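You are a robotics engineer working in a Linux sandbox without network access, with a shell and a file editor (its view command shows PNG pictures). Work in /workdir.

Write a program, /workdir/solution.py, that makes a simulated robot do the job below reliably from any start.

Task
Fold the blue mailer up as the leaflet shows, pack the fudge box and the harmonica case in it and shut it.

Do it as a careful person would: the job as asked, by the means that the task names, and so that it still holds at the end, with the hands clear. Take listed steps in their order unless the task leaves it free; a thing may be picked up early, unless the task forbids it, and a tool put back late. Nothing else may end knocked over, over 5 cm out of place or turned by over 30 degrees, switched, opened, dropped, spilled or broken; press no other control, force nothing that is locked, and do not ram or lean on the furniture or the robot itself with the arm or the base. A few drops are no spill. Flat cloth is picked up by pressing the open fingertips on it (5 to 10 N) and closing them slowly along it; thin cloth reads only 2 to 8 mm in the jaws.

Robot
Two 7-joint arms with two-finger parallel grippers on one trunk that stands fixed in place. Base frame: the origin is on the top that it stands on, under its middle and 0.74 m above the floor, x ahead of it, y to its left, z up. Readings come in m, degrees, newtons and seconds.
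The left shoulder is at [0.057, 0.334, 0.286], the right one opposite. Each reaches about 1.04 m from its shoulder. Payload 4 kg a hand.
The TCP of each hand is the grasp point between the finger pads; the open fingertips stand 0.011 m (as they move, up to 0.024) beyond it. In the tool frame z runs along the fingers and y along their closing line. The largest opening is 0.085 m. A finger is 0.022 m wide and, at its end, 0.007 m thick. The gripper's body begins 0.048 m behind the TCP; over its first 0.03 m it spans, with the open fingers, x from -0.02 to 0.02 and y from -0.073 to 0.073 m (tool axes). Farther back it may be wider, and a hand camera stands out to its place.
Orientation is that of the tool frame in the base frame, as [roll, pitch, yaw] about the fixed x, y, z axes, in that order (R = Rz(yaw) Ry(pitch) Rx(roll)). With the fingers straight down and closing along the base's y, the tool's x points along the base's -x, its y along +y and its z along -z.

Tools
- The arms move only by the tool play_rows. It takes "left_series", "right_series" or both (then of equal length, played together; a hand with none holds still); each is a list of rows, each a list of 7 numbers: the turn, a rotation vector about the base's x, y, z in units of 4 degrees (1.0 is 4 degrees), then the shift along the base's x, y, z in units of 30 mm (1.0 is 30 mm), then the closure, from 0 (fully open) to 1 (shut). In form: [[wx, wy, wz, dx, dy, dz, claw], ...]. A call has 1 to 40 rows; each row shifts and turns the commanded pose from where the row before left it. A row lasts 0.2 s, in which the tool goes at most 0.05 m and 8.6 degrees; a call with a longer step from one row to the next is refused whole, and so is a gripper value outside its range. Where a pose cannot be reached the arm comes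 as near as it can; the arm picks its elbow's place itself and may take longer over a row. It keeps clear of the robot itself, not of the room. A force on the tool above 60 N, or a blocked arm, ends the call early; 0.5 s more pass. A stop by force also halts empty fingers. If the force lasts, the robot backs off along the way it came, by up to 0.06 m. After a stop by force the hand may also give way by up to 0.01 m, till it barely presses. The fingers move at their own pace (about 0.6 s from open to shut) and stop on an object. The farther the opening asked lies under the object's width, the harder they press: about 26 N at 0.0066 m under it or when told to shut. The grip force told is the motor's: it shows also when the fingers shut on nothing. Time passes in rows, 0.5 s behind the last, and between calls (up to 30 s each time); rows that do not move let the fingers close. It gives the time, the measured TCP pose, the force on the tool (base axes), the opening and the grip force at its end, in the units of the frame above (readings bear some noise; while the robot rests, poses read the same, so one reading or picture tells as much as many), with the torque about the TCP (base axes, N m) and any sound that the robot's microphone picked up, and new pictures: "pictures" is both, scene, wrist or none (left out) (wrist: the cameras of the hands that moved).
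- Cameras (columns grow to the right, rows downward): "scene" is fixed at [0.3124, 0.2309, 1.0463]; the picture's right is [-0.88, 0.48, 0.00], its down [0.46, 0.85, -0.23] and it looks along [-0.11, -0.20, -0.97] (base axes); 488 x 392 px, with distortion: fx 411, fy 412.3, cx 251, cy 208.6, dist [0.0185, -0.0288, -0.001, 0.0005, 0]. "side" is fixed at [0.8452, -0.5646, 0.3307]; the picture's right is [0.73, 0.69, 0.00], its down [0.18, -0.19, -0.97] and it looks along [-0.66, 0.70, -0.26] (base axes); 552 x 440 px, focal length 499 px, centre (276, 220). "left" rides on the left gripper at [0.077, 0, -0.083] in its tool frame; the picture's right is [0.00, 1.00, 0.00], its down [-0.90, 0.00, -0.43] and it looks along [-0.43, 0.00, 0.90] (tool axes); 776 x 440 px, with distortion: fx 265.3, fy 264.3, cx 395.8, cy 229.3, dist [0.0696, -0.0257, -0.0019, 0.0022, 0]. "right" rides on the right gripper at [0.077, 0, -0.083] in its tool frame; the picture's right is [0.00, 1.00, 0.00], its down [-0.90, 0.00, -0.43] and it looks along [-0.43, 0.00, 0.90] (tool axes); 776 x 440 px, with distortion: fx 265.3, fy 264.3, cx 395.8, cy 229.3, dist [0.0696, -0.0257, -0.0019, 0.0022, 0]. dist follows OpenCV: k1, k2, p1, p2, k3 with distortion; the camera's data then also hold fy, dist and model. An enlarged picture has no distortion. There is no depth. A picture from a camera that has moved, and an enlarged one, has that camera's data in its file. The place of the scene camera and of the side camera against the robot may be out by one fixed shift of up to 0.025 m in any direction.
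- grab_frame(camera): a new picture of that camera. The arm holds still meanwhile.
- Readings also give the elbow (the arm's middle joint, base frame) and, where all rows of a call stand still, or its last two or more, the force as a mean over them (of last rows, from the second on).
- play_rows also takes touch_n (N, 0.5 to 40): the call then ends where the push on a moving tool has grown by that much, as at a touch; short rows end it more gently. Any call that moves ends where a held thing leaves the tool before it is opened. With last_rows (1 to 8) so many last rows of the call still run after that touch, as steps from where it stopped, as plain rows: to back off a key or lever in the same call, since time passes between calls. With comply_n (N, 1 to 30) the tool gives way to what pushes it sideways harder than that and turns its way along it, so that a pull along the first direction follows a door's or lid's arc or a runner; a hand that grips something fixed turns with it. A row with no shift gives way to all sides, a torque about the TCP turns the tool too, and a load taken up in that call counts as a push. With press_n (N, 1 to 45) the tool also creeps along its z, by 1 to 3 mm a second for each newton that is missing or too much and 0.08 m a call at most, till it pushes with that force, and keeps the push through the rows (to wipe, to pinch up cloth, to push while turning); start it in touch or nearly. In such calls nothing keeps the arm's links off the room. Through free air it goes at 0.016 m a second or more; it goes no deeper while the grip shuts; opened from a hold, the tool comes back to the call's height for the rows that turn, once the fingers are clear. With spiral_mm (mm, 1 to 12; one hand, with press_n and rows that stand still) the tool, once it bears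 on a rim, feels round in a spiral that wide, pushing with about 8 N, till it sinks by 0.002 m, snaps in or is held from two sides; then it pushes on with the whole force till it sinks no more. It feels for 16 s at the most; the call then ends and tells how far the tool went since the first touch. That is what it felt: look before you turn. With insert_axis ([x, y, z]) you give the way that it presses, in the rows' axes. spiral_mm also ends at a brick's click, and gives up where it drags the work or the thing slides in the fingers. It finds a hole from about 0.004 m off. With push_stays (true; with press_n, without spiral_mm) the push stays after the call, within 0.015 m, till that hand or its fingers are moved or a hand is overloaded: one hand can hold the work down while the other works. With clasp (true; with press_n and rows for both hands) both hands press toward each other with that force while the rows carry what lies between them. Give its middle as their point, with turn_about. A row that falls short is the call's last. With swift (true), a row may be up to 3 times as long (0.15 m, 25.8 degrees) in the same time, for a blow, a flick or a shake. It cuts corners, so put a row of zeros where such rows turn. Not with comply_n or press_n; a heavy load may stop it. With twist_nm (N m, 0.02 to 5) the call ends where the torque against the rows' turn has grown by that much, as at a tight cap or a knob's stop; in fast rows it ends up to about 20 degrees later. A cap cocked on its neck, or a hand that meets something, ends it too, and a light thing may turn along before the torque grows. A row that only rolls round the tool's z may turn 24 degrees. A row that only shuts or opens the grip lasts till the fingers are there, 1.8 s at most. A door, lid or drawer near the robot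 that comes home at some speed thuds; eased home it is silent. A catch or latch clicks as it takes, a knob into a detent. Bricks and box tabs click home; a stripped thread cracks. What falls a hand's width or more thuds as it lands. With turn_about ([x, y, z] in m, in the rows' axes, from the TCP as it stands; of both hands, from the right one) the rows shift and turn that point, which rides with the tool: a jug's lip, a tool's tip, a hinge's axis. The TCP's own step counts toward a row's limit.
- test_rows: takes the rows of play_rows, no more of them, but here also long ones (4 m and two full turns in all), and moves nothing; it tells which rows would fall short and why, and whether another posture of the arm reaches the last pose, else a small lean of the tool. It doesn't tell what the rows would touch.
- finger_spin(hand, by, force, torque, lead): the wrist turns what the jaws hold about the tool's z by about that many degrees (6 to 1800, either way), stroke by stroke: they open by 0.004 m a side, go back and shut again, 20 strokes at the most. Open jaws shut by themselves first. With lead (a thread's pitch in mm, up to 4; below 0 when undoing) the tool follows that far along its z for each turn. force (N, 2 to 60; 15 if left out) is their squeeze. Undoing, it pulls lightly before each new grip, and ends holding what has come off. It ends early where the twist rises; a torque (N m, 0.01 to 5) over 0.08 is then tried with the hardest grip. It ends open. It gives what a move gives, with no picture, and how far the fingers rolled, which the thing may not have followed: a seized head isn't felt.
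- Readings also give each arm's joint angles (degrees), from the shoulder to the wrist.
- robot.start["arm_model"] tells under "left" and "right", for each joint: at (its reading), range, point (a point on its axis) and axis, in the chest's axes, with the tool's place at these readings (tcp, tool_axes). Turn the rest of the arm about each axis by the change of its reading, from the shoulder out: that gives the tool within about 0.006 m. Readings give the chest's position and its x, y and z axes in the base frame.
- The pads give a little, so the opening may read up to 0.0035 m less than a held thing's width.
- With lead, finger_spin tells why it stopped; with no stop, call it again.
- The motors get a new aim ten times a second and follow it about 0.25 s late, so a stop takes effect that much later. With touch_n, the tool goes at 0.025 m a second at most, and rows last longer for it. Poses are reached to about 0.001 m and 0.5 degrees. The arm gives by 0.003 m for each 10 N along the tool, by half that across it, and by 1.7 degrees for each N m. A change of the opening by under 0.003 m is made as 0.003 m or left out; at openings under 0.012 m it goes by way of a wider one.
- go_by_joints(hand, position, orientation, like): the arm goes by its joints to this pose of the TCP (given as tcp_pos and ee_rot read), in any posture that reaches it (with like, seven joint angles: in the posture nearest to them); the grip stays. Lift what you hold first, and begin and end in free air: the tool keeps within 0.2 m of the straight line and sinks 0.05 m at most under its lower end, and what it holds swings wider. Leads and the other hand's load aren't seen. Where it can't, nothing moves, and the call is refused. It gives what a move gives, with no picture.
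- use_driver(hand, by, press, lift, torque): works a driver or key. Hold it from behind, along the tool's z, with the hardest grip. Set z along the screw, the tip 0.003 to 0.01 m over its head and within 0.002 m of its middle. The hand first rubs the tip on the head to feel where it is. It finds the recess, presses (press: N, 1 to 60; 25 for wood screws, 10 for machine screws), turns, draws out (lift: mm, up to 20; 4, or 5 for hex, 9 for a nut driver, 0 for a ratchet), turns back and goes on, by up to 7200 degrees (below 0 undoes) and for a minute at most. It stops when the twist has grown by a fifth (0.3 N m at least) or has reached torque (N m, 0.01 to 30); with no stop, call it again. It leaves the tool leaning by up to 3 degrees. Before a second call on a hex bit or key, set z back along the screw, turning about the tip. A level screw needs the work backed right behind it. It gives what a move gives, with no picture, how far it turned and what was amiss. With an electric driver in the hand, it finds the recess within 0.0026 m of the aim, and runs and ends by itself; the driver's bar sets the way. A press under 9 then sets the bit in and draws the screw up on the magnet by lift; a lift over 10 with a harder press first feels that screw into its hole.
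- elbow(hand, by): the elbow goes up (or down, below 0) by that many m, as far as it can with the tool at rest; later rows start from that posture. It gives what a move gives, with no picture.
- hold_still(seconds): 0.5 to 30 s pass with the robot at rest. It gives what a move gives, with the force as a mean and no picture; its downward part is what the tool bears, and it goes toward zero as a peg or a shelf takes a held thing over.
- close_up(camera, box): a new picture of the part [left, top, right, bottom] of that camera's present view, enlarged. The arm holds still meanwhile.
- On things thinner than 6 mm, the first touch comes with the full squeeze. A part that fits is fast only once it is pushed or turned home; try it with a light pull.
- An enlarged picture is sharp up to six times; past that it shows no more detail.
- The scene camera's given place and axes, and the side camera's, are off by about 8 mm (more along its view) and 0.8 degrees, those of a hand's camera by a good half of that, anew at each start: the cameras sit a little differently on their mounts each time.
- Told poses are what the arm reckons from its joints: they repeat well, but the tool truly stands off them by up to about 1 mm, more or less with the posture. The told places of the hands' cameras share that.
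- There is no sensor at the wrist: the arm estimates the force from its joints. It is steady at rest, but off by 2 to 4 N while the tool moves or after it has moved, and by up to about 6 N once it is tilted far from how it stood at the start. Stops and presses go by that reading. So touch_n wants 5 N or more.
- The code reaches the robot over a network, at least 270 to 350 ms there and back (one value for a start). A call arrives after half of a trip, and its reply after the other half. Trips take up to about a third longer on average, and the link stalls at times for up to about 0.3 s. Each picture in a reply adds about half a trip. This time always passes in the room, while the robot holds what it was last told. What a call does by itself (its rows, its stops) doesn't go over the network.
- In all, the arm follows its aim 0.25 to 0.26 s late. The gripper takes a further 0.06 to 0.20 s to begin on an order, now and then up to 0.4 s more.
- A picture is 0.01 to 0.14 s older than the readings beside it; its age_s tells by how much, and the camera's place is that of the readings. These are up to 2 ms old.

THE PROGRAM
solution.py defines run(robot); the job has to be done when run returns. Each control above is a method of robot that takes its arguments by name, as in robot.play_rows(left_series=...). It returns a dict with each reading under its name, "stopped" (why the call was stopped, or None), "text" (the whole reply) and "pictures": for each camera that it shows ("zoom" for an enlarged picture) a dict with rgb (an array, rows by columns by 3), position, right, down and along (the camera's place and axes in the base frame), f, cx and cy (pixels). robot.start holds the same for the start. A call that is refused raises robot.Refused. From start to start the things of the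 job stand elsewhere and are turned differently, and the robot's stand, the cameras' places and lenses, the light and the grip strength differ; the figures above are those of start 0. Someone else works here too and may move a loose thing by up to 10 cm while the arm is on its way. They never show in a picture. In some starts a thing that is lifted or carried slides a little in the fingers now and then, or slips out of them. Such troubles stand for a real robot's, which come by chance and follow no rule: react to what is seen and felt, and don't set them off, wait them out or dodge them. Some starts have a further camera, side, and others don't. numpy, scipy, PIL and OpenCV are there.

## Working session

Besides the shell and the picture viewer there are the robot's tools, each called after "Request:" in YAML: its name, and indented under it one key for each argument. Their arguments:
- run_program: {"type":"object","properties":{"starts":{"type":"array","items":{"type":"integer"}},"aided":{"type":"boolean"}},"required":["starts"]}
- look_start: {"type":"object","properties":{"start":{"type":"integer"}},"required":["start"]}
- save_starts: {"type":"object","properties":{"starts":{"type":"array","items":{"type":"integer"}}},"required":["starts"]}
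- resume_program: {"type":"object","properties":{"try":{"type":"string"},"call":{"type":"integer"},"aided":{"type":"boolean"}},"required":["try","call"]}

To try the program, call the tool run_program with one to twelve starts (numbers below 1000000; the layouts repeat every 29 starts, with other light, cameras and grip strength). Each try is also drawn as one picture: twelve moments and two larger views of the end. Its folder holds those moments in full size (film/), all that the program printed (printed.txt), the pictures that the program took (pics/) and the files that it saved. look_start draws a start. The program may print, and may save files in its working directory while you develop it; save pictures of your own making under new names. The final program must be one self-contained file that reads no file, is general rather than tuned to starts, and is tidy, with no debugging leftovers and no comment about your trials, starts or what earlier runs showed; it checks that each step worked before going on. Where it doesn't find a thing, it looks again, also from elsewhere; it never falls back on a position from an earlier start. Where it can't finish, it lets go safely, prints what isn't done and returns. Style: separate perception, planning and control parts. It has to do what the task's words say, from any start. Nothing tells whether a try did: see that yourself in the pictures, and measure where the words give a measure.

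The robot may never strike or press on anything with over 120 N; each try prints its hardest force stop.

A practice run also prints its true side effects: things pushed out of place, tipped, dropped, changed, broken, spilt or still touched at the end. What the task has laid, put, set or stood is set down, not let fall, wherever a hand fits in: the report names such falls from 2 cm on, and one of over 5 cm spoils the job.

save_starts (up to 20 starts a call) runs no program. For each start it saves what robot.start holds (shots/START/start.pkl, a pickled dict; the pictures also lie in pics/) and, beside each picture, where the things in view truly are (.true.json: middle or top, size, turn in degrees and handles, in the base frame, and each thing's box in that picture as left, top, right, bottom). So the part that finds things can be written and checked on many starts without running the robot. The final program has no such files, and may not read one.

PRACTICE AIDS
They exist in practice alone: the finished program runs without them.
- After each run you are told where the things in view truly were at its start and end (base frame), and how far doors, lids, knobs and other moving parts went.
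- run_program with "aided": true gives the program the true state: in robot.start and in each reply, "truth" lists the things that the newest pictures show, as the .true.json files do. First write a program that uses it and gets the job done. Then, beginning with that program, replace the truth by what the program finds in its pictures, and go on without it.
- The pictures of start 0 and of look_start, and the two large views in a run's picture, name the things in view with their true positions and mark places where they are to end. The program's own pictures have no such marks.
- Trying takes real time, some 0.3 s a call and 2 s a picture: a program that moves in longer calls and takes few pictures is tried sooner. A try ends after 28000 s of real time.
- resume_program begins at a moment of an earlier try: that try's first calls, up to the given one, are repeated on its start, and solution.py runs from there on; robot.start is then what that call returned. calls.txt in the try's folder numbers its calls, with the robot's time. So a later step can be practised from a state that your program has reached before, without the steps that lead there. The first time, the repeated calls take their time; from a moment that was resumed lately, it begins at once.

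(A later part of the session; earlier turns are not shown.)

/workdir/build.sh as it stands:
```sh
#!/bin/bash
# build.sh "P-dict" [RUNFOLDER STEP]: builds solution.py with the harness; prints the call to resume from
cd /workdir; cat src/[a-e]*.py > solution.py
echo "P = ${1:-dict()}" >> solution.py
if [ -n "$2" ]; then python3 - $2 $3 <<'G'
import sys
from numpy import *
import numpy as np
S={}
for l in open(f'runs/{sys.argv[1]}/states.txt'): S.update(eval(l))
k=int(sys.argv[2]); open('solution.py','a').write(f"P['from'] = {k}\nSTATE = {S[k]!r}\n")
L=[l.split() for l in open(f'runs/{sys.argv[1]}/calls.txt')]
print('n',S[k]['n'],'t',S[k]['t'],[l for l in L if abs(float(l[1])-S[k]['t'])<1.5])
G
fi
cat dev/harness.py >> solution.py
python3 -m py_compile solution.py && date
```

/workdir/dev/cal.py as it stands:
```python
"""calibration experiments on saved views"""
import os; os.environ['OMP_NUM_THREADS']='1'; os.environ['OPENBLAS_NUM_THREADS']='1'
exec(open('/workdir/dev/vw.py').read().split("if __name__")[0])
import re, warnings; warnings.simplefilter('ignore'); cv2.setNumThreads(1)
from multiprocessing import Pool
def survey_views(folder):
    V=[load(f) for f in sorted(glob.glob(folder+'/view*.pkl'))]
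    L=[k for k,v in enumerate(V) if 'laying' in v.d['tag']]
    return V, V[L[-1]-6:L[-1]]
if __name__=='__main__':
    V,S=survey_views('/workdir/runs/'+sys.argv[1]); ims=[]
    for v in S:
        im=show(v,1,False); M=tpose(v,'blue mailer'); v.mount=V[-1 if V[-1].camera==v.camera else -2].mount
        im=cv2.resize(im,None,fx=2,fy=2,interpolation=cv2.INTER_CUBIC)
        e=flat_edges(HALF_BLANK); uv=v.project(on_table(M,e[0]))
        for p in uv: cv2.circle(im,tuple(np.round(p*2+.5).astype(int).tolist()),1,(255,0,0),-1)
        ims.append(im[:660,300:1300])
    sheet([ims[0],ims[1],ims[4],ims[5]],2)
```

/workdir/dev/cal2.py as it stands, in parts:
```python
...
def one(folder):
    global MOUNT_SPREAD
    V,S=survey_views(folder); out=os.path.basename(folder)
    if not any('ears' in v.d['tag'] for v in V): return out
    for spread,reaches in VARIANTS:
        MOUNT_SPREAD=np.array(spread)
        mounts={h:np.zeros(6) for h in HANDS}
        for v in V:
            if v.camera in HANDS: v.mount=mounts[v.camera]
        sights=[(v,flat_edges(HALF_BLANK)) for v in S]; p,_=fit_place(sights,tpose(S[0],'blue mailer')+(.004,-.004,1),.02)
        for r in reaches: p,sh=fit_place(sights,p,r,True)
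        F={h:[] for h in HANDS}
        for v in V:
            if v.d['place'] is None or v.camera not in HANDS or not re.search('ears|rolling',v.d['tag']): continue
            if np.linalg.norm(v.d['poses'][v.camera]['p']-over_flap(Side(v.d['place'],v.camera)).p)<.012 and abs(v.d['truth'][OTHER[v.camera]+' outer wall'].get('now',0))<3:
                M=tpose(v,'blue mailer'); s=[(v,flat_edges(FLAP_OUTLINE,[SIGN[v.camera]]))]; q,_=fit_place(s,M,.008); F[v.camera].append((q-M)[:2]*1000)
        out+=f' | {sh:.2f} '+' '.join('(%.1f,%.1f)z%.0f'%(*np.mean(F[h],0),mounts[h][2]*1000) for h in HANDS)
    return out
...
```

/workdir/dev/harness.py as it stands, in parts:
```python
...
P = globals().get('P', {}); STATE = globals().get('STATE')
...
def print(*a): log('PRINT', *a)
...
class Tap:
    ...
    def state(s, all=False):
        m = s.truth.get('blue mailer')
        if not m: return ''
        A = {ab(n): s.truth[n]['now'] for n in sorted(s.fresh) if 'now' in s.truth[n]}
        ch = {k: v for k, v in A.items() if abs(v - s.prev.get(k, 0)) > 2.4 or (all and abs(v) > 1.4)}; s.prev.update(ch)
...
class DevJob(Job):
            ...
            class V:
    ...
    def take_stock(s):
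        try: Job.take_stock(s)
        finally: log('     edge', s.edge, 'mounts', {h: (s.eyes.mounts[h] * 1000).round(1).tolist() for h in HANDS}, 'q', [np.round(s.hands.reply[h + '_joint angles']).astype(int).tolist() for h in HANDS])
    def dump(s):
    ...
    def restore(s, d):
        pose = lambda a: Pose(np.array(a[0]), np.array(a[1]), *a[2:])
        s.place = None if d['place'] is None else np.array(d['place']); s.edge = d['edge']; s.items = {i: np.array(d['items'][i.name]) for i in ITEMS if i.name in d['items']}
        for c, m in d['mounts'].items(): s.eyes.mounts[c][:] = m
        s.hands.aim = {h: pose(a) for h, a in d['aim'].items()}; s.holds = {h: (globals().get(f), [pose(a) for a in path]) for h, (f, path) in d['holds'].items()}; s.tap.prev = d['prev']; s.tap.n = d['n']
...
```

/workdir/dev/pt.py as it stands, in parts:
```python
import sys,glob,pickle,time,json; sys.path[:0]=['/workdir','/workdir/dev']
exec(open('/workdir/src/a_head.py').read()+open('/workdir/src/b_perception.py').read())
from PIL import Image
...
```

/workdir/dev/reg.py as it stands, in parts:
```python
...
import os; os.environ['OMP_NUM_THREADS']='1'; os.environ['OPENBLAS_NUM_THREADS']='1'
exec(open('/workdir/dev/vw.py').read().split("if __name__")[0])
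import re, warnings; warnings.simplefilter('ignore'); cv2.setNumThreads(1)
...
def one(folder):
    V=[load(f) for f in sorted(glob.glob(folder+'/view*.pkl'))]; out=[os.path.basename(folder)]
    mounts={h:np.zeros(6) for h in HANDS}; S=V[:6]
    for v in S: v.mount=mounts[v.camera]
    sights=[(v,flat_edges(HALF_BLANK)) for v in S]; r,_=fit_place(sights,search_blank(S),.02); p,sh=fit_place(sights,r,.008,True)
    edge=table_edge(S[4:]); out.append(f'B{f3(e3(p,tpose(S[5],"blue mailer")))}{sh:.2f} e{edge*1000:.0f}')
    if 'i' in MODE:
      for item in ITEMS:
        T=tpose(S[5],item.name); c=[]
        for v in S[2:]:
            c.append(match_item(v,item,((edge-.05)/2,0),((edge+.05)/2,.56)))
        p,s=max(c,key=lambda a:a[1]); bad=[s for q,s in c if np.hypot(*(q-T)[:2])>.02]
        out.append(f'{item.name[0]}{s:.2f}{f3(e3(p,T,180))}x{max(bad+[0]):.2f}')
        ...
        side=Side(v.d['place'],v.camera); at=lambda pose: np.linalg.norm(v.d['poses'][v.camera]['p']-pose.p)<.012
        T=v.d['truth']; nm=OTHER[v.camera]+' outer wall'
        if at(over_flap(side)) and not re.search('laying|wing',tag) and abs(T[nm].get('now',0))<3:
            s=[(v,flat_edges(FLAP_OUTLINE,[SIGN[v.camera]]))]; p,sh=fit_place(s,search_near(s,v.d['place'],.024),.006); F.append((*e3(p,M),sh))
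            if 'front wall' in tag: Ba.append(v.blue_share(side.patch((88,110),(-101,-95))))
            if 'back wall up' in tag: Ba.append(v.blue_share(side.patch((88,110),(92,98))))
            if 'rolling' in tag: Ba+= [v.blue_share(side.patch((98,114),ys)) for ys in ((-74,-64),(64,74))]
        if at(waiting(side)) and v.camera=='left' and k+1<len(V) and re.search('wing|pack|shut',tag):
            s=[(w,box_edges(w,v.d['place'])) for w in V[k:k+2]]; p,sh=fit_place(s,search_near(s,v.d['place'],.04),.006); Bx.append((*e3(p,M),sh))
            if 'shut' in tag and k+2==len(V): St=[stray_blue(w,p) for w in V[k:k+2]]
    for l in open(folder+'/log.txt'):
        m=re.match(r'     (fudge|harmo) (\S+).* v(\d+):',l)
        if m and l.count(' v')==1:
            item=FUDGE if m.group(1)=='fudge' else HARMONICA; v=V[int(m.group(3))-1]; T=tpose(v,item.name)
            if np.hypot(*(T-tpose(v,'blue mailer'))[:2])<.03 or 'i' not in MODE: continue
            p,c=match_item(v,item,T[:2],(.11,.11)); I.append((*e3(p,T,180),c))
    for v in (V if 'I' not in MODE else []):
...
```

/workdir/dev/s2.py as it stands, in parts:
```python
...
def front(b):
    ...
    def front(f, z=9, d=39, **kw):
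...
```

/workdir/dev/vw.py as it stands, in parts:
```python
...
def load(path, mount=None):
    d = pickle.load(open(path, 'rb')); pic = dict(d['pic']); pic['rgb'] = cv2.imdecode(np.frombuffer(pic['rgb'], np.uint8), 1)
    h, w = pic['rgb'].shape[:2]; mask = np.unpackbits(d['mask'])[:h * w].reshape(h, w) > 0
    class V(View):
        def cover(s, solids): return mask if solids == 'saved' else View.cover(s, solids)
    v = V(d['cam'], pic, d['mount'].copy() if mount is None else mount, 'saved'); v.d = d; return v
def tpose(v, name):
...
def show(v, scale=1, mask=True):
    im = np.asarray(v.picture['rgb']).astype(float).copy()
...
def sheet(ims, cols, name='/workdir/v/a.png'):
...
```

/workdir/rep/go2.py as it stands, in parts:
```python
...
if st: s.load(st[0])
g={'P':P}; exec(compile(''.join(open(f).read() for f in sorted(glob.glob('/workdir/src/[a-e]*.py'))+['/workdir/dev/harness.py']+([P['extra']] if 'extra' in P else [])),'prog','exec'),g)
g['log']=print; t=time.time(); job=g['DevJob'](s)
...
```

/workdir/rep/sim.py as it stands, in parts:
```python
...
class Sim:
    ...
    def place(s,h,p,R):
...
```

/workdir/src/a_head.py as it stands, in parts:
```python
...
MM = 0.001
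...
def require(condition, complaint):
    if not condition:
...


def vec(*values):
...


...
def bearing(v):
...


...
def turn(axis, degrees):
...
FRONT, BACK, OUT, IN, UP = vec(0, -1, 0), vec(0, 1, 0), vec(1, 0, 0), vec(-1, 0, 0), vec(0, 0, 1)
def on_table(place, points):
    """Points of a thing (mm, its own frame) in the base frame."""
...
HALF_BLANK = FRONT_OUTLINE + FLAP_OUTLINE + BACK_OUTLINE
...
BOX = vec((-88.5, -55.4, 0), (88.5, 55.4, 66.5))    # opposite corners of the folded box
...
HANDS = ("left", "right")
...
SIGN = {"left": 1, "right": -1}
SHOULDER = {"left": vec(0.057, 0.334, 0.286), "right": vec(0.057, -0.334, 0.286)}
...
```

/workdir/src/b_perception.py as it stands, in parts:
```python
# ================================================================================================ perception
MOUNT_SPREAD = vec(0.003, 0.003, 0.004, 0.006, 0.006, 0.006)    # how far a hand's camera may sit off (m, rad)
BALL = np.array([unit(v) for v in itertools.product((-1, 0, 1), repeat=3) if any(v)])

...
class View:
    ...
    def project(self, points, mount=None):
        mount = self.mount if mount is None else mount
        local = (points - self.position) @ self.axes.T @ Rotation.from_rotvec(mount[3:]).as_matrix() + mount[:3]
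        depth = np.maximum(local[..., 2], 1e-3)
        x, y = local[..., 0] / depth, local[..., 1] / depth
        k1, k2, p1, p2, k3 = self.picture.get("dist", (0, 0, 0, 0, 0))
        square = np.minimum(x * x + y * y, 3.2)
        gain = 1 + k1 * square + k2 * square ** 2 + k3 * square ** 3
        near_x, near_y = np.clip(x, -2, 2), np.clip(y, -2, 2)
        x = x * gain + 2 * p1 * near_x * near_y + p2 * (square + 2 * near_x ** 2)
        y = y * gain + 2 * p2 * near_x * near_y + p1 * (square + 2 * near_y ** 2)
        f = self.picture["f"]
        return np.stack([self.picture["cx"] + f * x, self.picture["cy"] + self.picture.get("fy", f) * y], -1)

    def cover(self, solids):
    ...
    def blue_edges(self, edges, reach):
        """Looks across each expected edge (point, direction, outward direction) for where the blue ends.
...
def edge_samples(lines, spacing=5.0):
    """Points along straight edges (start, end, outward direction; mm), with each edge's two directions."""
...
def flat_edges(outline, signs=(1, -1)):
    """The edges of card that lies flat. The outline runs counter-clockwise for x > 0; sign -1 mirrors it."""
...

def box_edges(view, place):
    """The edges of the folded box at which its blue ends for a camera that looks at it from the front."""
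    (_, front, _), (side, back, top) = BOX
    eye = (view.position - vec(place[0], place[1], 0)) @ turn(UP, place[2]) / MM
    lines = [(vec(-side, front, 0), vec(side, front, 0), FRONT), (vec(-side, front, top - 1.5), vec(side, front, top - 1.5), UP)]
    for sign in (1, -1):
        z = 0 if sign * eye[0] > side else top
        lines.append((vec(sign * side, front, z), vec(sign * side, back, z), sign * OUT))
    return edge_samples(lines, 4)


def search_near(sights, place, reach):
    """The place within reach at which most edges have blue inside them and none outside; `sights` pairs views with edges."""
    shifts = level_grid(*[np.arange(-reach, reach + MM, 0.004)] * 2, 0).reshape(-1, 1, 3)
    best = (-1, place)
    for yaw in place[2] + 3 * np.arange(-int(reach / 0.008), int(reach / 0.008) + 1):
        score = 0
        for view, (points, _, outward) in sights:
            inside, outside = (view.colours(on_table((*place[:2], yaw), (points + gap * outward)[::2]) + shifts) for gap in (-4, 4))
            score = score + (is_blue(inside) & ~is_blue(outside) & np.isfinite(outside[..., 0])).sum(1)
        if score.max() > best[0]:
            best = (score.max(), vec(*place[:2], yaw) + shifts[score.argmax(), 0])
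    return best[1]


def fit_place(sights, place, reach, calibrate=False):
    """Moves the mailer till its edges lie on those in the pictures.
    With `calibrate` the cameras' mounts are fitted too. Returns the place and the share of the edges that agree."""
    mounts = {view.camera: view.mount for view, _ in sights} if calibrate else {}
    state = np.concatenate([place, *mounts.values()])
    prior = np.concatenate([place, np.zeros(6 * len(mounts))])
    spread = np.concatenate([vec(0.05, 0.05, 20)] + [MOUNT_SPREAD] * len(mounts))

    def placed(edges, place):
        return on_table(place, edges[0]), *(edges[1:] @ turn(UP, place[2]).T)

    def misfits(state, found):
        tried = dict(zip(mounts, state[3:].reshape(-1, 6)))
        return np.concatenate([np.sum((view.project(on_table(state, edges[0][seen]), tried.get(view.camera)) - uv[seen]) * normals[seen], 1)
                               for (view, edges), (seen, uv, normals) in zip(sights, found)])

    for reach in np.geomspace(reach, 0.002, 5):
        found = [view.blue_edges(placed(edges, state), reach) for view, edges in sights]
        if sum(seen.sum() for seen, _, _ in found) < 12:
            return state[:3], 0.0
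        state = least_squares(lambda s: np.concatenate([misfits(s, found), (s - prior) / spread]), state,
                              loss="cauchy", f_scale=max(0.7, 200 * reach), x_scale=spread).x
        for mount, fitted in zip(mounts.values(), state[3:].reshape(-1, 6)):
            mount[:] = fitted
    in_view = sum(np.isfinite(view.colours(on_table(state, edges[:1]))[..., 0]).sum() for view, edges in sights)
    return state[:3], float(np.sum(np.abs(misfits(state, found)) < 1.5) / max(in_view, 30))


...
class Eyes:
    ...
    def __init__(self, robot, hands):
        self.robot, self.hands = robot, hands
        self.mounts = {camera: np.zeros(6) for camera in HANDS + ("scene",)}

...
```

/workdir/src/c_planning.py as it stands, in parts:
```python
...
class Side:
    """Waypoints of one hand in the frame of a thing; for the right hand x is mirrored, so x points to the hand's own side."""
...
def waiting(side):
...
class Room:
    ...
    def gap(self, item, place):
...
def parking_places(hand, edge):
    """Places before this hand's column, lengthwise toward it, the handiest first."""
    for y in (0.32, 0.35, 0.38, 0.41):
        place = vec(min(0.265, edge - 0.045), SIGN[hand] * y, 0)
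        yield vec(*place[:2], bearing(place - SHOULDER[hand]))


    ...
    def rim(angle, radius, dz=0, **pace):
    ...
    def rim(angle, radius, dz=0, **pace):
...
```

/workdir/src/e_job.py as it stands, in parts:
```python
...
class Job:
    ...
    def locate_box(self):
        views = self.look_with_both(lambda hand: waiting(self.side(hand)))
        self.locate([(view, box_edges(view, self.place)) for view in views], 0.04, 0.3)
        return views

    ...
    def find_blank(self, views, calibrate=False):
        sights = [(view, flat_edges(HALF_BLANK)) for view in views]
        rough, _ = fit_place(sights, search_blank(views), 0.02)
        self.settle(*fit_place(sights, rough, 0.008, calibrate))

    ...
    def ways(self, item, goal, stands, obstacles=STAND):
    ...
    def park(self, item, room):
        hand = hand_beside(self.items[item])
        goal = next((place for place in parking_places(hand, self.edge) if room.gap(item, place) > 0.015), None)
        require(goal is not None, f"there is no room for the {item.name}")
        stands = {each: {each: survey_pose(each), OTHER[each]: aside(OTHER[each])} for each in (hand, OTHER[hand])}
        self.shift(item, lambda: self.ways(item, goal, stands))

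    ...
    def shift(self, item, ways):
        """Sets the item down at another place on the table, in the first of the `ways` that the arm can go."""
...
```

```bash
cd /workdir && python3 - <<'E'
import pickle,glob
for f in sorted(glob.glob('runs/055_*'))[:5]:
    for k in (1,2):
        p=pickle.load(open(f+f'/view00{k}.pkl','rb'))['pic']; print(f[5:],p['f'],p['fy'],p['cx'],p['cy'],p['dist'])
def sub(f, pairs):
    s=open(f).read()
    for a,b in pairs:
        assert s.count(a)==1,(a,s.count(a))
        s=s.replace(a,b)
    open(f,'w').write(s)
sub('src/b_perception.py',[
("MOUNT_SPREAD = vec(0.003, 0.003, 0.004, 0.006, 0.006, 0.006)    # how far a hand's camera may sit off (m, rad)\n",
 "# How far a camera may be off: its shift (m), its turn (rad), its zoom, and how far blue bleeds over an edge (px).\nMOUNT_SPREAD = vec(0.003, 0.003, 0.008, 0.006, 0.006, 0.006, 0.01, 1.0)\n"),
("Rotation.from_rotvec(mount[3:]).as_matrix()","Rotation.from_rotvec(mount[3:6]).as_matrix()"),
("""        f = self.picture["f"]
        return np.stack([self.picture["cx"] + f * x, self.picture["cy"] + self.picture.get("fy", f) * y], -1)
""","""        f = vec(self.picture["f"], self.picture.get("fy", self.picture["f"])) * (1 + mount[6])
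        return np.stack([x, y], -1) * f + (self.picture["cx"], self.picture["cy"])
"""),
("np.zeros(6 * len(mounts))","np.zeros(len(state) - 3)"),
("""        tried = dict(zip(mounts, state[3:].reshape(-1, 6)))
        return np.concatenate([np.sum((view.project(on_table(state, edges[0][seen]), tried.get(view.camera)) - uv[seen]) * normals[seen], 1)
                               for (view, edges), (seen, uv, normals) in zip(sights, found)])
""","""        tried, parts = dict(zip(mounts, state[3:].reshape(-1, len(MOUNT_SPREAD)))), []
        for (view, edges), (seen, uv, normals) in zip(sights, found):
            mount = tried.get(view.camera, view.mount)
            parts.append(np.sum((view.project(on_table(state, edges[0][seen]), mount) - uv[seen]) * normals[seen], 1) + mount[7])
        return np.concatenate(parts)
"""),
("state[3:].reshape(-1, 6)):\n            mount[:]","state[3:].reshape(-1, len(MOUNT_SPREAD))):\n            mount[:]"),
("{camera: np.zeros(6) for","{camera: np.zeros_like(MOUNT_SPREAD) for"),
])
sub('dev/vw.py',[("d['mount'].copy() if","np.r_[d['mount'],0,0][:8] if")])
sub('dev/cal2.py',[("np.zeros(6)","np.zeros(8)"),("'(%.1f,%.1f)z%.0f'%(*np.mean(F[h],0),mounts[h][2]*1000)","'(%.1f,%.1f)f%.1f'%(*np.mean(F[h],0),mounts[h][6]*100)")])
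sub('dev/reg.py',[("np.zeros(6)","np.zeros(8)")])
sub('dev/harness.py',[("s.eyes.mounts[c][:] = m","s.eyes.mounts[c][:len(m)] = m"),("(s.eyes.mounts[h] * 1000).round(1)","(s.eyes.mounts[h] * ([1000] * 7 + [1])).round(1)")])
E
time python3 dev/cal2.py "[((.003,.003,.008,.006,.006,.006,1e-5,1),[.016]),((.003,.003,.008,.006,.006,.006,.01,1),[.016]),((.003,.003,.008,.006,.006,.006,.003,1),[.016])]" "052_*" "055_*"
```

```text
055_start60 265.3 264.3 395.8 229.3 [ 0.0696 -0.0257 -0.0019  0.0022  0.    ]
055_start60 265.3 264.3 395.8 229.3 [ 0.0696 -0.0257 -0.0019  0.0022  0.    ]
055_start62 265.3 264.3 395.8 229.3 [ 0.0696 -0.0257 -0.0019  0.0022  0.    ]
055_start62 265.3 264.3 395.8 229.3 [ 0.0696 -0.0257 -0.0019  0.0022  0.    ]
055_start64 265.3 264.3 395.8 229.3 [ 0.0696 -0.0257 -0.0019  0.0022  0.    ]
055_start64 265.3 264.3 395.8 229.3 [ 0.0696 -0.0257 -0.0019  0.0022  0.    ]
055_start66 265.3 264.3 395.8 229.3 [ 0.0696 -0.0257 -0.0019  0.0022  0.    ]
055_start66 265.3 264.3 395.8 229.3 [ 0.0696 -0.0257 -0.0019  0.0022  0.    ]
055_start68 265.3 264.3 395.8 229.3 [ 0.0696 -0.0257 -0.0019  0.0022  0.    ]
055_start68 265.3 264.3 395.8 229.3 [ 0.0696 -0.0257 -0.0019  0.0022  0.    ]
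052_start29 | 0.98 (0.3,0.6)f0.0 (0.0,-0.1)f-0.0 | 0.98 (0.4,0.8)f0.4 (0.1,0.1)f-0.5 | 0.98 (0.3,0.8)f0.3 (0.1,0.0)f-0.3
052_start33 | 0.97 (0.2,-0.7)f0.0 (-0.3,-0.3)f0.0 | 0.97 (0.1,-0.5)f0.7 (-0.4,-0.5)f0.7 | 0.97 (0.1,-0.5)f0.7 (-0.4,-0.5)f0.7
052_start38 | 0.97 (-0.3,1.0)f0.0 (0.4,0.7)f-0.0 | 0.98 (-0.2,1.0)f0.1 (0.5,0.9)f-0.6 | 0.98 (-0.2,1.0)f0.0 (0.5,0.9)f-0.5
052_start44 | 0.97 (-0.8,0.8)f0.0 (-0.3,0.6)f-0.0 | 0.97 (-0.8,0.8)f0.1 (-0.2,0.8)f-0.4 | 0.97 (-0.8,0.8)f0.0 (-0.2,0.7)f-0.2
052_start50
052_start53 | 0.98 (-0.5,-0.0)f0.0 (-1.3,-0.1)f-0.0 | 0.98 (-0.4,0.1)f0.1 (-1.2,0.1)f-0.6 | 0.98 (-0.4,0.0)f0.0 (-1.2,0.0)f-0.5
055_start60 | 0.96 (-0.4,0.6)f-0.0 (-0.2,-0.4)f0.0 | 0.96 (-0.4,0.5)f-0.2 (-0.2,-0.5)f0.2 | 0.96 (-0.3,0.5)f-0.1 (-0.2,-0.5)f0.1
055_start62 | 0.96 (-1.0,0.6)f0.0 (-0.7,0.1)f0.0 | 0.96 (-1.0,0.6)f0.1 (-0.7,0.1)f0.1 | 0.96 (-1.0,0.6)f0.0 (-0.7,0.1)f0.0
055_start64 | 0.98 (0.0,0.5)f0.0 (0.0,0.3)f0.0 | 0.98 (0.0,0.6)f0.5 (0.0,0.3)f0.2 | 0.98 (0.0,0.6)f0.4 (0.0,0.3)f0.1
055_start66
055_start68 | 0.99 (0.2,-0.4)f0.0 (-0.2,-0.2)f0.0 | 0.98 (0.3,-0.1)f0.6 (-0.2,-0.3)f0.3 | 0.98 (0.3,-0.2)f0.6 (-0.2,-0.2)f0.1
055_start69
055_start71 | 0.97 (-0.3,-1.0)f0.0 (-0.8,-1.1)f0.0 | 0.97 (-0.3,-0.9)f0.3 (-0.8,-1.3)f0.6 | 0.97 (-0.3,-1.0)f0.2 (-0.7,-1.3)f0.5
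055_start74 | 0.97 (-0.3,-1.1)f0.0 (-0.5,0.1)f0.0 | 0.98 (-0.3,-0.9)f0.6 (-0.5,-0.1)f1.0 | 0.98 (-0.3,-0.9)f0.5 (-0.5,-0.1)f0.9
055_start76 | 0.98 (0.1,0.6)f0.0 (0.1,0.5)f0.0 | 0.98 (0.1,0.7)f0.4 (0.0,0.5)f0.1 | 0.98 (0.1,0.7)f0.2 (0.0,0.5)f0.0
055_start77 | 0.96 (0.8,0.6)f-0.0 (0.9,-0.4)f-0.0 | 0.96 (0.8,0.3)f-0.7 (0.9,-0.4)f-0.1 | 0.96 (0.7,0.3)f-0.6 (0.9,-0.4)f-0.0
055_start80 | 0.95 (-0.5,1.4)f-0.0 (-0.0,0.2)f-0.0 | 0.95 (-0.6,1.3)f-0.5 (0.0,0.2)f-0.1 | 0.95 (-0.6,1.3)f-0.4 (-0.0,0.2)f-0.0
055_start83 | 0.92 (-0.5,2.1)f-0.0 (-0.2,-0.4)f-0.0 | 0.92 (-0.5,2.1)f-0.5 (-0.1,0.9)f-1.5 | 0.91 (-0.5,2.1)f-0.4 (-0.1,0.8)f-1.5
real	0m30.776s
user	0m54.247s
sys	0m0.694s
```

```bash
cd /workdir && python3 - <<'E'
def sub(f, pairs):
    s=open(f).read()
    for a,b in pairs:
        assert s.count(a)==1,(a,s.count(a))
        s=s.replace(a,b)
    open(f,'w').write(s)
sub('src/b_perception.py',[
("its turn (rad), its zoom, and how far","its turn (rad) and how far"),("0.006, 0.01, 1.0)","0.006, 1.0)"),
(" * (1 + mount[6])",""),("mount[7]","mount[6]")])
sub('src/e_job.py',[("fit_place(sights, rough, 0.008, calibrate)","fit_place(sights, rough, 0.016, calibrate)")])
sub('dev/vw.py',[("[:8] if","[:7] if")])
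sub('dev/cal2.py',[("np.zeros(8)","np.zeros(7)")])
sub('dev/reg.py',[("np.zeros(8)","np.zeros(7)"),("fit_place(sights,r,.008,True)","fit_place(sights,r,.016,True)\n    for v in V[6:]: v.mount=mounts.get(v.camera,v.mount)")])
sub('dev/harness.py',[("[1000] * 7","[1000] * 6")])
E
time python3 dev/reg.py n "052_*" "055_*"
```

```text
052_start29 B(-0,0,-0)0.96 e375 flap(0.4;1.1,0.6,0.3)0.94 box(2.0;2.2,1.0,0.4)0.40 1.10/0.00 0.74/0.60 s0.000 b0.00
052_start33 B(-0,-2,-0)0.97 e325 flap(-0.1;0.8,1.0,0.6)0.94 box(0.9;2.0,1.1,0.6)0.60 1.12/0.00 0.91/0.36 s0.000 b0.00
052_start38 B(-0,1,-0)0.95 e375 flap(-0.1;0.6,1.3,0.3)0.84 s0.000 b0.00
052_start44 B(0,1,-0)0.95 e325 flap(-0.3;0.7,1.5,0.5)0.94 box(0.3;2.6,0.3,0.5)0.56 s0.000 b0.00
052_start50 B(1,0,0)0.93 e224 s0.000 b0.00
052_start53 B(-0,-1,-0)0.98 e374 flap(-0.3;1.0,0.6,0.2)0.96 s0.000 b0.00
055_start60 B(0,0,-0)0.97 e375 flap(-0.0;0.4,0.9,0.4)0.96 box(0.6;3.6,1.3,2.4)0.39 1.09/0.00 0.64/0.84 s0.000 b0.00
055_start62 B(-1,-0,-0)0.98 e325 flap(-0.6;1.6,1.1,0.5)0.88 box(1.1;2.2,1.5,0.2)0.51 1.16/0.00 0.71/0.67 s0.000 b0.00
055_start64 B(1,0,-0)0.98 e325 flap(0.0;0.4,0.4,0.3)0.94 box(1.0;2.5,1.0,0.3)0.56 1.14/0.00 0.90/0.46 s0.000 b0.00
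055_start66 B(-1,0,0)0.96 e373 flap(-0.7;1.4,0.9,0.2)1.00 s0.000 b0.00
055_start68 B(-0,-1,-0)0.96 e374 flap(-0.0;0.8,0.9,0.3)0.92 s0.000 b0.00
055_start69 B(0,-1,0)0.98 e325 s0.000 b0.00
055_start71 B(0,-1,-0)0.98 e325 flap(-0.9;1.6,1.7,0.6)0.84 box(-0.0;2.5,1.6,0.7)0.45 1.18/0.00 0.77/0.49 s0.000 b0.00
055_start74 B(0,-0,-0)0.96 e324 flap(-0.2;1.0,1.4,0.2)0.76 box(1.5;2.6,1.3,0.6)0.55 1.11/0.00 0.86/0.33 s0.000 b0.00
055_start76 B(-0,1,-0)0.98 e326 flap(0.1;0.8,0.8,0.4)0.86 box(2.0;3.4,0.7,0.7)0.44 1.10/0.00 0.82/0.37 s0.000 b0.00
055_start77 B(0,1,-1)0.96 e375 flap(0.7;1.2,1.2,0.5)0.84 box(0.7;3.3,1.7,2.4)0.44 1.10/0.00 0.79/0.59 s0.000 b0.00
055_start80 B(-1,-0,-0)0.97 e424 flap(-0.4;0.9,2.0,0.3)0.80 box(-1.4;4.5,1.0,0.6)0.45 1.08/0.00 0.42/1.13 s0.000 b0.00
055_start83 B(-0,-0,-0)0.95 e375 flap(0.1;0.9,2.5,0.3)0.90 box(-0.4;3.8,1.9,0.5)0.41 1.07/0.00 0.54/0.94 s0.000 b0.00
real	0m29.379s
user	0m53.968s
sys	0m0.632s
```

```bash
cd /workdir && sed -i "s|Bx.append((\*e3(p,M),sh))|Bx.append((*e3(p,M),sh)); out+=['[%.0f,%.0f,%.0f %.2f]'%Bx[-1]]*('b' in MODE)|" dev/reg.py && python3 dev/reg.py b "055_start6[024]" "055_start7*" "055_start8*" | sed 's/flap.*//'
```

```text
055_start60 B(0,0,-0)0.97 e375 [-1,1,-2 0.39] [-4,1,-0 0.49] [2,-1,-0 0.45] [2,1,-0 0.46] [3,0,0 0.45] 
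055_start62 B(-1,-0,-0)0.98 e325 [2,0,-0 0.53] [2,1,0 0.54] [2,2,0 0.51] [2,1,-0 0.54] [-2,1,0 0.59] 
055_start64 B(1,0,-0)0.98 e325 [3,1,-0 0.56] [2,0,-0 0.57] [2,0,0 0.61] [2,1,0 0.56] [-2,0,-0 0.60] 
055_start71 B(0,-1,-0)0.98 e325 [-2,-1,-0 0.56] [1,1,-1 0.53] [-3,-1,-0 0.53] [1,-2,-0 0.45] [2,-1,-1 0.57] 
055_start74 B(0,-0,-0)0.96 e324 [1,-0,1 0.55] [2,-1,-1 0.59] [3,-1,0 0.55] [-0,-1,-0 0.64] [2,-1,-0 0.57] 
055_start76 B(-0,1,-0)0.98 e326 [3,-1,0 0.44] [-1,-0,1 0.48] [2,1,-0 0.44] [2,0,-0 0.45] [3,0,0 0.44] 
055_start77 B(0,1,-1)0.96 e375 [-1,2,-2 0.44] [2,1,-0 0.58] [-3,2,-0 0.61] [2,2,-0 0.63] [3,1,-0 0.57] 
055_start80 B(-1,-0,-0)0.97 e424 [-5,1,-0 0.55] [0,0,-0 0.45] [0,1,0 0.45] [0,1,1 0.46] [-4,-0,-1 0.52] 
055_start83 B(-0,-0,-0)0.95 e375 [3,-2,-0 0.45] [-4,-2,1 0.49] [1,-2,0 0.41] [1,-1,0 0.57] [-4,-1,-0 0.61] 
```

```bash
cd /workdir && cat > dev/boxres.py <<'E'
exec(open('/workdir/dev/cal.py').read().split("if __name__=='__main__':\n    V,S")[0])
def one(folder):
    V,S=survey_views(folder); out=[os.path.basename(folder)]
    mounts={h:np.zeros(7) for h in HANDS}
    for v in V:
        if v.camera in HANDS: v.mount=mounts[v.camera]
    sights=[(v,flat_edges(HALF_BLANK)) for v in S]; p,_=fit_place(sights,tpose(S[0],'blue mailer'),.02); fit_place(sights,p,.016,True)
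    R={}
    for k,v in enumerate(V):
        if v.d['place'] is None or not re.search('wing|pack|shut',v.d['tag']) or np.linalg.norm(v.d['poses'][v.camera]['p']-waiting(Side(v.d['place'],v.camera)).p)>.012: continue
        M=tpose(v,'blue mailer'); e=box_edges(v,M); W=(on_table(M,e[0]),*(e[1:]@turn(UP,M[2]).T)); seen,uv,n=v.blue_edges(W,.006)
        per=np.sum((v.project(W[0]+W[2]*MM)-v.project(W[0]))*n,1); r=(np.sum((uv-v.project(W[0]))*n,1)-v.mount[6])/per
        for name,m in (('bot',e[2][:,1]<-.5),('top',e[2][:,2]>.5),('near',e[2][:,0]*SIGN[v.camera]>.5),('far',e[2][:,0]*SIGN[v.camera]<-.5)):
            R.setdefault(name,[]).append((np.median(r[m&seen]) if (m&seen).sum()>3 else np.nan,(m&seen).sum()/m.sum(),per[m].mean()))
        if k==len(V)-4 or 'wing' in v.d['tag'] and v.camera=='left': pickle.dump((show(v,1,False),v.project(W[0]),uv[seen]),open(f'/tmp/box_{os.path.basename(folder)}.pkl','wb'))
    return ' '.join(out+['b%.1f/%.1f'%(mounts['left'][6],mounts['right'][6])]+[f'{k} {np.nanmedian(np.array(a)[:,0]):.1f}±{np.nanstd(np.array(a)[:,0]):.1f} s{np.mean(np.array(a)[:,1]):.2f} p{np.mean(np.array(a)[:,2]):.2f}' for k,a in R.items()])
if __name__=='__main__':
    fs=['/workdir/runs/055_start%d'%k for k in (60,62,64,71,74,76,77,80,83)]
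    with Pool(2) as P:
        for l in P.imap(one,fs): print(l,flush=True)
    ims=[]
    for k in (60,76):
        im,a,b=pickle.load(open(f'/tmp/box_055_start{k}.pkl','rb')); c=a.mean(0).astype(int); im=cv2.resize(im,None,fx=3,fy=3,interpolation=cv2.INTER_CUBIC)
        for P_,col in ((a,(255,0,0)),(b,(0,255,0))):
            for p in P_: cv2.circle(im,tuple(np.round(p*3+1).astype(int).tolist()),1,col,-1)
        ims.append(im[max(0,c[1]*3-250):c[1]*3+250,c[0]*3-330:c[0]*3+330])
    sheet(ims,2)
E
python3 dev/boxres.py
```

```text
055_start60 b0.7/0.9 bot -3.6±0.5 s0.98 p0.90 top -4.6±0.8 s0.97 p0.51 near -1.9±0.4 s1.00 p0.81 far 1.5±0.6 s0.99 p0.83
055_start62 b0.7/0.7 bot -3.0±0.6 s0.98 p0.92 top -4.0±1.0 s0.96 p0.53 near -2.0±0.3 s1.00 p0.83 far 1.7±0.3 s1.00 p0.85
055_start64 b0.6/0.6 bot -1.8±0.6 s0.99 p0.91 top -5.0±1.2 s0.96 p0.53 near -1.9±0.6 s1.00 p0.82 far 1.5±0.3 s0.99 p0.84
055_start71 b0.5/0.5 bot -1.8±0.5 s0.99 p0.92 top -3.2±1.5 s0.96 p0.54 near -2.2±0.6 s0.98 p0.83 far 1.4±0.7 s0.99 p0.85
055_start74 b0.3/0.2 bot -1.0±0.7 s1.00 p0.90 top -5.2±0.6 s0.96 p0.51 near -1.7±0.8 s0.99 p0.82 far 1.3±0.7 s0.99 p0.85
055_start76 b0.6/0.7 bot -2.0±0.6 s0.99 p0.93 top -6.6±1.1 s0.95 p0.55 near -2.0±1.4 s0.98 p0.84 far 1.3±1.1 s0.99 p0.86
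055_start77 b0.9/1.1 bot -4.1±0.2 s0.98 p0.87 top -3.9±0.6 s0.97 p0.52 near -1.4±1.4 s1.00 p0.80 far 2.3±1.3 s0.99 p0.83
055_start80 b0.8/0.8 bot -4.2±0.3 s0.98 p0.88 top -2.2±1.2 s0.97 p0.52 near -2.0±0.4 s0.99 p0.80 far 1.7±0.3 s0.99 p0.82
055_start83 b0.9/1.3 bot -5.2±0.7 s0.98 p0.86 top -2.9±1.6 s0.97 p0.52 near -2.3±0.9 s1.00 p0.79 far 2.9±1.5 s1.00 p0.82
```

View /workdir/v/a.png

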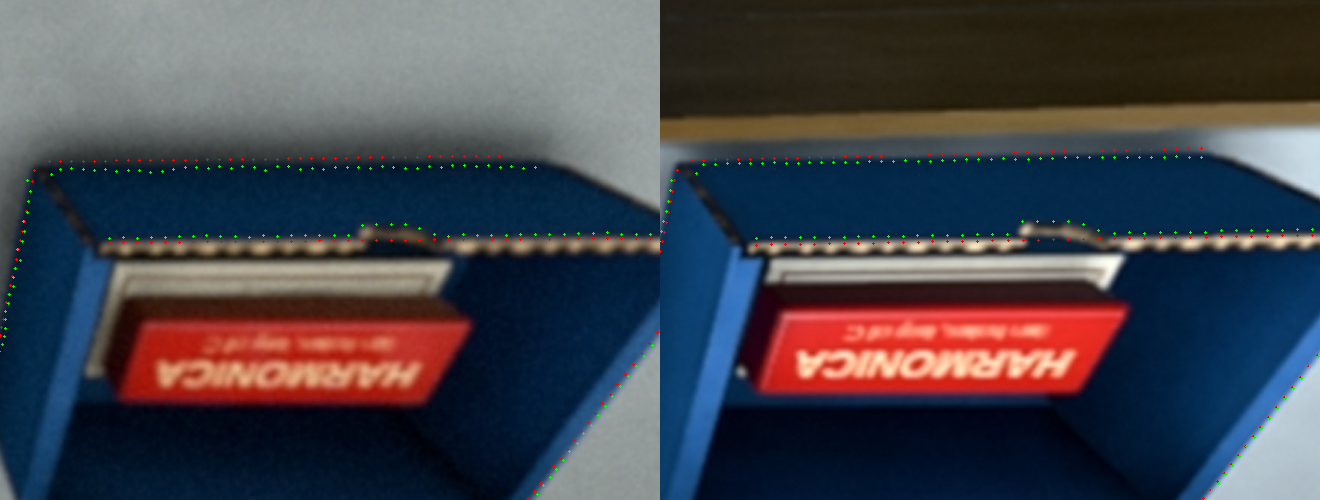

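```bash
cd /workdir && python3 - <<'E'
s=open('src/b_perception.py').read()
a=s[s.index('def box_edges'):s.index('def search_near')]
s=s.replace(a,'''def box_edges(view, place):
    """The edges of the folded box at which its blue ends for a camera that looks at it from the front.
    Shadow takes a little off the walls' feet, and the pale cut edge a little off the front wall's rim."""
    (_, front, _), (side, back, top) = BOX
    eye = (view.position - vec(place[0], place[1], 0)) @ turn(UP, place[2]) / MM
    lines = [(vec(-side, y, z), vec(side, y, z), outward) for y, z, outward in ((front + 3, 0, FRONT), (front, top - 5.7, UP))]
    for sign in (1, -1):
        x, z = (side - 2, 0) if sign * eye[0] > side else (side + 1.7, top)
        lines.append((vec(sign * x, front, z), vec(sign * x, back, z), sign * OUT))
    return edge_samples(lines, 4)


''')
open('src/b_perception.py','w').write(s)
E
python3 dev/reg.py b "052_start29" "052_start33" "052_start44" "055_start6[024]" "055_start7*" "055_start8*" | sed 's/flap.*) *0.[0-9]* [01]/ /'
```

```text
052_start29 B(-0,0,-0)0.96 e375 [-0,-0,-0 0.93] [0,1,0 0.94] [0,0,-0 0.94] [1,1,0 0.94] [0,1,0 0.93]  .10/0.00 0.74/0.60 s0.000 b0.00
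052_start33 B(-0,-2,-0)0.97 e325 [1,-0,-0 0.68] [1,-1,0 0.68] [1,-1,0 0.92] [1,-0,0 0.91] [1,0,1 0.92]  .12/0.00 0.91/0.36 s0.000 b0.00
052_start44 B(0,1,-0)0.95 e325 [0,-0,0 0.85] [0,-0,-0 0.91] [0,-1,0 0.92] flap(-0.3;0.7,1.5,0.5)0.94 box(0.1;0.3,0.6,0.4)0.85 s0.000 b0.00
055_start60 B(0,0,-0)0.97 e375 [0,0,0 0.91] [-0,-0,0 0.91] [-0,-0,-0 0.91] [0,-0,-0 0.89] [1,-1,0 0.92]  .09/0.00 0.64/0.84 s0.000 b0.00
055_start62 B(-1,-0,-0)0.98 e325 [1,1,-0 0.93] [0,0,0 0.93] [-0,1,0 0.94] [0,1,-0 0.93] [1,0,0 0.93]  .16/0.00 0.71/0.67 s0.000 b0.00
055_start64 B(1,0,-0)0.98 e325 [1,0,-0 0.93] [0,1,-0 0.94] [1,0,0 0.90] [1,0,0 0.87] [0,1,-0 0.93]  .14/0.00 0.90/0.46 s0.000 b0.00
055_start71 B(0,-1,-0)0.98 e325 [1,-1,-0 0.72] [1,-0,-1 0.69] [-0,-1,-0 0.93] [-0,-1,-0 0.93] [1,-1,-1 0.93]  .18/0.00 0.77/0.49 s0.000 b0.00
055_start74 B(0,-0,-0)0.96 e324 [0,-1,1 0.92] [1,-1,-0 0.89] [2,-1,-0 0.81] [2,-1,-0 0.80] [1,-1,-0 0.90]  .11/0.00 0.86/0.33 s0.000 b0.00
055_start76 B(-0,1,-0)0.98 e326 [1,1,1 0.94] [1,1,0 0.93] [0,2,-0 0.94] [0,1,-0 0.94] [2,1,0 0.94]  .10/0.00 0.82/0.37 s0.000 b0.00
055_start77 B(0,1,-1)0.96 e375 [-0,1,-0 0.92] [-0,1,-0 0.92] [-0,2,-0 0.90] [0,2,-0 0.92] [0,2,-0 0.91]  .10/0.00 0.79/0.59 s0.000 b0.00
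055_start80 B(-1,-0,-0)0.97 e424 [-2,-0,-0 0.94] [-1,-1,-0 0.94] [-2,-1,0 0.93] [-1,-1,0 0.94] [-1,-1,-0 0.93]  .08/0.00 0.42/1.13 s0.000 b0.00
055_start83 B(-0,-0,-0)0.95 e375 [-0,-1,-0 0.81] [-0,-1,0 0.81] [-1,-1,0 0.81] [-1,-1,0 0.84] [-0,-1,-0 0.81]  .07/0.00 0.54/0.94 s0.000 b0.00
```

```bash
cd /workdir && sed -i 's/for view in views\], 0.04, 0.3)/for view in views], 0.04)/' src/e_job.py && grep "test_rows" runs/055_start83/log.txt | cut -c1-330 | sed 's/row [0-9, ]*(/(/' ; grep -l "fall short" runs/0[3-5]*/log.txt | tr '\n' ' '; python3 dev/plan.py
```

```text
   #19 test_rows: every row is in reach
   #33 test_rows: right hand would fall short: (row 30: the arm would meet the robot's body; short by 0.023 m and 5.0 degrees; another posture of the arm reaches the last pose)
   #34 test_rows: right hand would fall short: (row 30: the arm would meet the robot's body; short by 0.018 m and 4.0 degrees; another posture of the arm reaches the last pose)
   #35 test_rows: right hand would fall short: (row 40: the arm would meet the other arm; short by 0.021 m and 0.0 degrees; no clear posture reaches the last pose from here; it does with the tool turned by [11.0, 10.0, 2.0] degrees about the base axes)
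   #56 test_rows: right hand would fall short: (row 24: the arm would meet the other arm; short by 0.005 m and 2.0 degrees; another posture of the arm reaches the last pose)
   #57 test_rows: right hand would fall short: (row 28: the arm would meet the robot's body; short by 0.011 m and 0.0 degrees; another posture of the arm reaches the last pose)
   #58 test_rows: right hand would fall short: (row 30: the arm would meet the robot's body; short by 0.014 m and 3.0 degrees; another posture of the arm reaches the last pose)
   #59 test_rows: every row is in reach
   #184 test_rows: every row is in reach
   #188 test_rows: every row is in reach
   #212 test_rows: every row is in reach
runs/055_start66/log.txt runs/055_start83/log.txt 0 f(219,-310,-24) gap 35 handy 21 | h(257,391,-53) gap 76 handy 18 0.1s
1 f(138,-212,-21) gap 10 handy 39 PARK (265,-320,4) r39/-21>4 l0/-21>4 | h(255,435,45) gap 34 handy 9 0.2s
2 f(174,-298,-90) gap 10 handy None PARK (265,-320,4) r39/90>4 FAIL | h(246,406,-93) gap 90 handy 21 0.3s
3 f(170,-403,-115) gap 107 handy 42 PARK (265,-320,4) r42/-115>4 FAIL | h(196,250,-13) gap 0 handy 21 PARK (265,320,-4) l21/-13>-4 r0/-13>-4 0.4s
4 f(123,-216,-155) gap 0 handy 27 PARK (265,-320,4) r27/25>4 l0/25>4 | h(204,455,-137) gap 94 handy 15 0.2s
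5 f(257,-307,29) gap 18 handy 12 | h(288,268,4) gap 0 handy 6 PARK (265,320,-4) l9/4>-4 r0/4>-4 0.1s
6 f(69,-172,-34) gap 18 handy None PARK (265,-320,4) FAIL l0/-34>4 | h(257,479,123) gap 70 handy 12 0.2s
7 f(227,-320,112) gap 18 handy 30 | h(208,441,-16) gap 114 handy 21 0.1s
8 f(211,-350,-89) gap 52 handy 39 PARK (265,-320,4) r39/-89>4 FAIL | h(283,412,75) gap 94 handy 6 0.3s
9 f(72,-207,-32) gap 40 handy None PARK (265,-320,4) FAIL l0/148>-176 | h(255,404,96) gap 24 handy 21 0.3s
10 f(96,-209,55) gap 12 handy None PARK (265,-320,4) r27/55>4 l0/55>4 | h(180,355,180) gap 6 handy 27 PARK (265,380,12) l27/0>12 FAIL 0.4s
11 f(12,-136,157) gap 12 handy None PARK (265,-320,4) FAIL l0/157>-176 | h(202,479,-42) gap 26 handy 30 0.3s
12 f(185,-355,39) gap 56 handy 30 | h(286,326,147) gap 20 handy 6 0.1s
13 f(66,-151,-65) gap 0 handy None PARK (265,-320,4) FAIL l0/-65>4 | h(210,475,119) gap 61 handy 21 0.2s
14 f(268,-342,-63) gap 20 handy 15 | h(229,325,113) gap 8 handy 27 0.1s
15 f(181,-385,-15) gap 14 handy 27 | h(8,172,94) gap 0 handy None PARK (265,320,-4) FAIL r0/94>176 0.3s
16 f(198,-301,-93) gap 4 handy None PARK (265,-320,4) r36/87>4 l0/-93>4 | h(219,339,-155) gap 6 handy 21 PARK (265,320,-4) l21/25>-4 r0/-155>176 0.3s
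17 f(225,-379,-129) gap 63 handy 27 | h(254,284,-138) gap 0 handy 18 PARK (265,320,-4) l18/42>-4 r0/-138>176 0.1s
18 f(40,-151,-2) gap 0 handy None PARK (265,-320,4) r42/-2>4 l0/-2>4 | h(220,429,171) gap 58 handy 18 0.2s
19 f(4,-212,74) gap 50 handy None PARK (265,-320,4) r30/74>4 FAIL | h(236,364,4) gap 58 handy 15 0.3s
20 f(219,-389,14) gap 110 handy 21 | h(191,364,167) gap 74 handy 27 0.1sTraceback (most recent call last):
  File "/workdir/dev/plan.py", line 18, in <module>
    ws = [next(ways_to_shift({h: {h: survey_pose(h, 0), OTHER[h]: aside(OTHER[h])}}, item, items[item], goal, edge, STAND), None) for h in (hand, OTHER[hand])]
          ~~~~^^^^^^^^^^^^^^^^^^^^^^^^^^^^^^^^^^^^^^^^^^^^^^^^^^^^^^^^^^^^^^^^^^^^^^^^^^^^^^^^^^^^^^^^^^^^^^^^^^^^^^^^^^^^^^^^^^^
  File "<string>", line 946, in ways_to_shift
  File "<string>", line 946, in <genexpr>
TypeError: 'NoneType' object is not subscriptable
```

```bash
cd /workdir && python3 - <<'E'
def sub(f, pairs):
    s=open(f).read()
    for a,b in pairs:
        assert s.count(a)==1,(a,s.count(a))
        s=s.replace(a,b)
    open(f,'w').write(s)
sub('src/c_planning.py',[('''    """Places before this hand's column, lengthwise toward it, the handiest first."""
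    for y in (0.32, 0.35, 0.38, 0.41):
        place = vec(min(0.265, edge - 0.045), SIGN[hand] * y, 0)
        yield vec(*place[:2], bearing(place - SHOULDER[hand]))
''','''    """Places before this hand's column, about lengthwise toward it, the handiest first."""
    for y, twist in itertools.product((0.32, 0.35, 0.38, 0.41), (0, 25, -25)):
        place = vec(min(0.265, edge - 0.045), SIGN[hand] * y, 0)
        yield vec(*place[:2], bearing(place - SHOULDER[hand]) + twist)
''')])
sub('src/e_job.py',[('''        goal = next((place for place in parking_places(hand, self.edge) if room.gap(item, place) > 0.015), None)
        require(goal is not None, f"there is no room for the {item.name}")
''','''        goals = [place for place in parking_places(hand, self.edge) if room.gap(item, place) > 0.015]
        require(goals, f"there is no room for the {item.name}")
'''),("self.shift(item, lambda: self.ways(item, goal, stands))","self.shift(item, lambda: (way for goal in goals for way in self.ways(item, goal, stands)))")])
E
python3 rep/go2.py layout=25 to=0 name=c 2>&1 | tail -3 | cut -c1-200; ./build.sh "dict(tries=3,live=1,moves=1,txt=200)"
```

```text
  #43 t=117 LR l[0,0,0]w85.0 r[0,0,0]w85.0 M=283,24,2/91/0 
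  #44 t=124 R l[0,0,0]w85.0 r[-1,0,29]w85.8 M=283,23,2/91/0 
wall 26s
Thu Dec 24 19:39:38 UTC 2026
```

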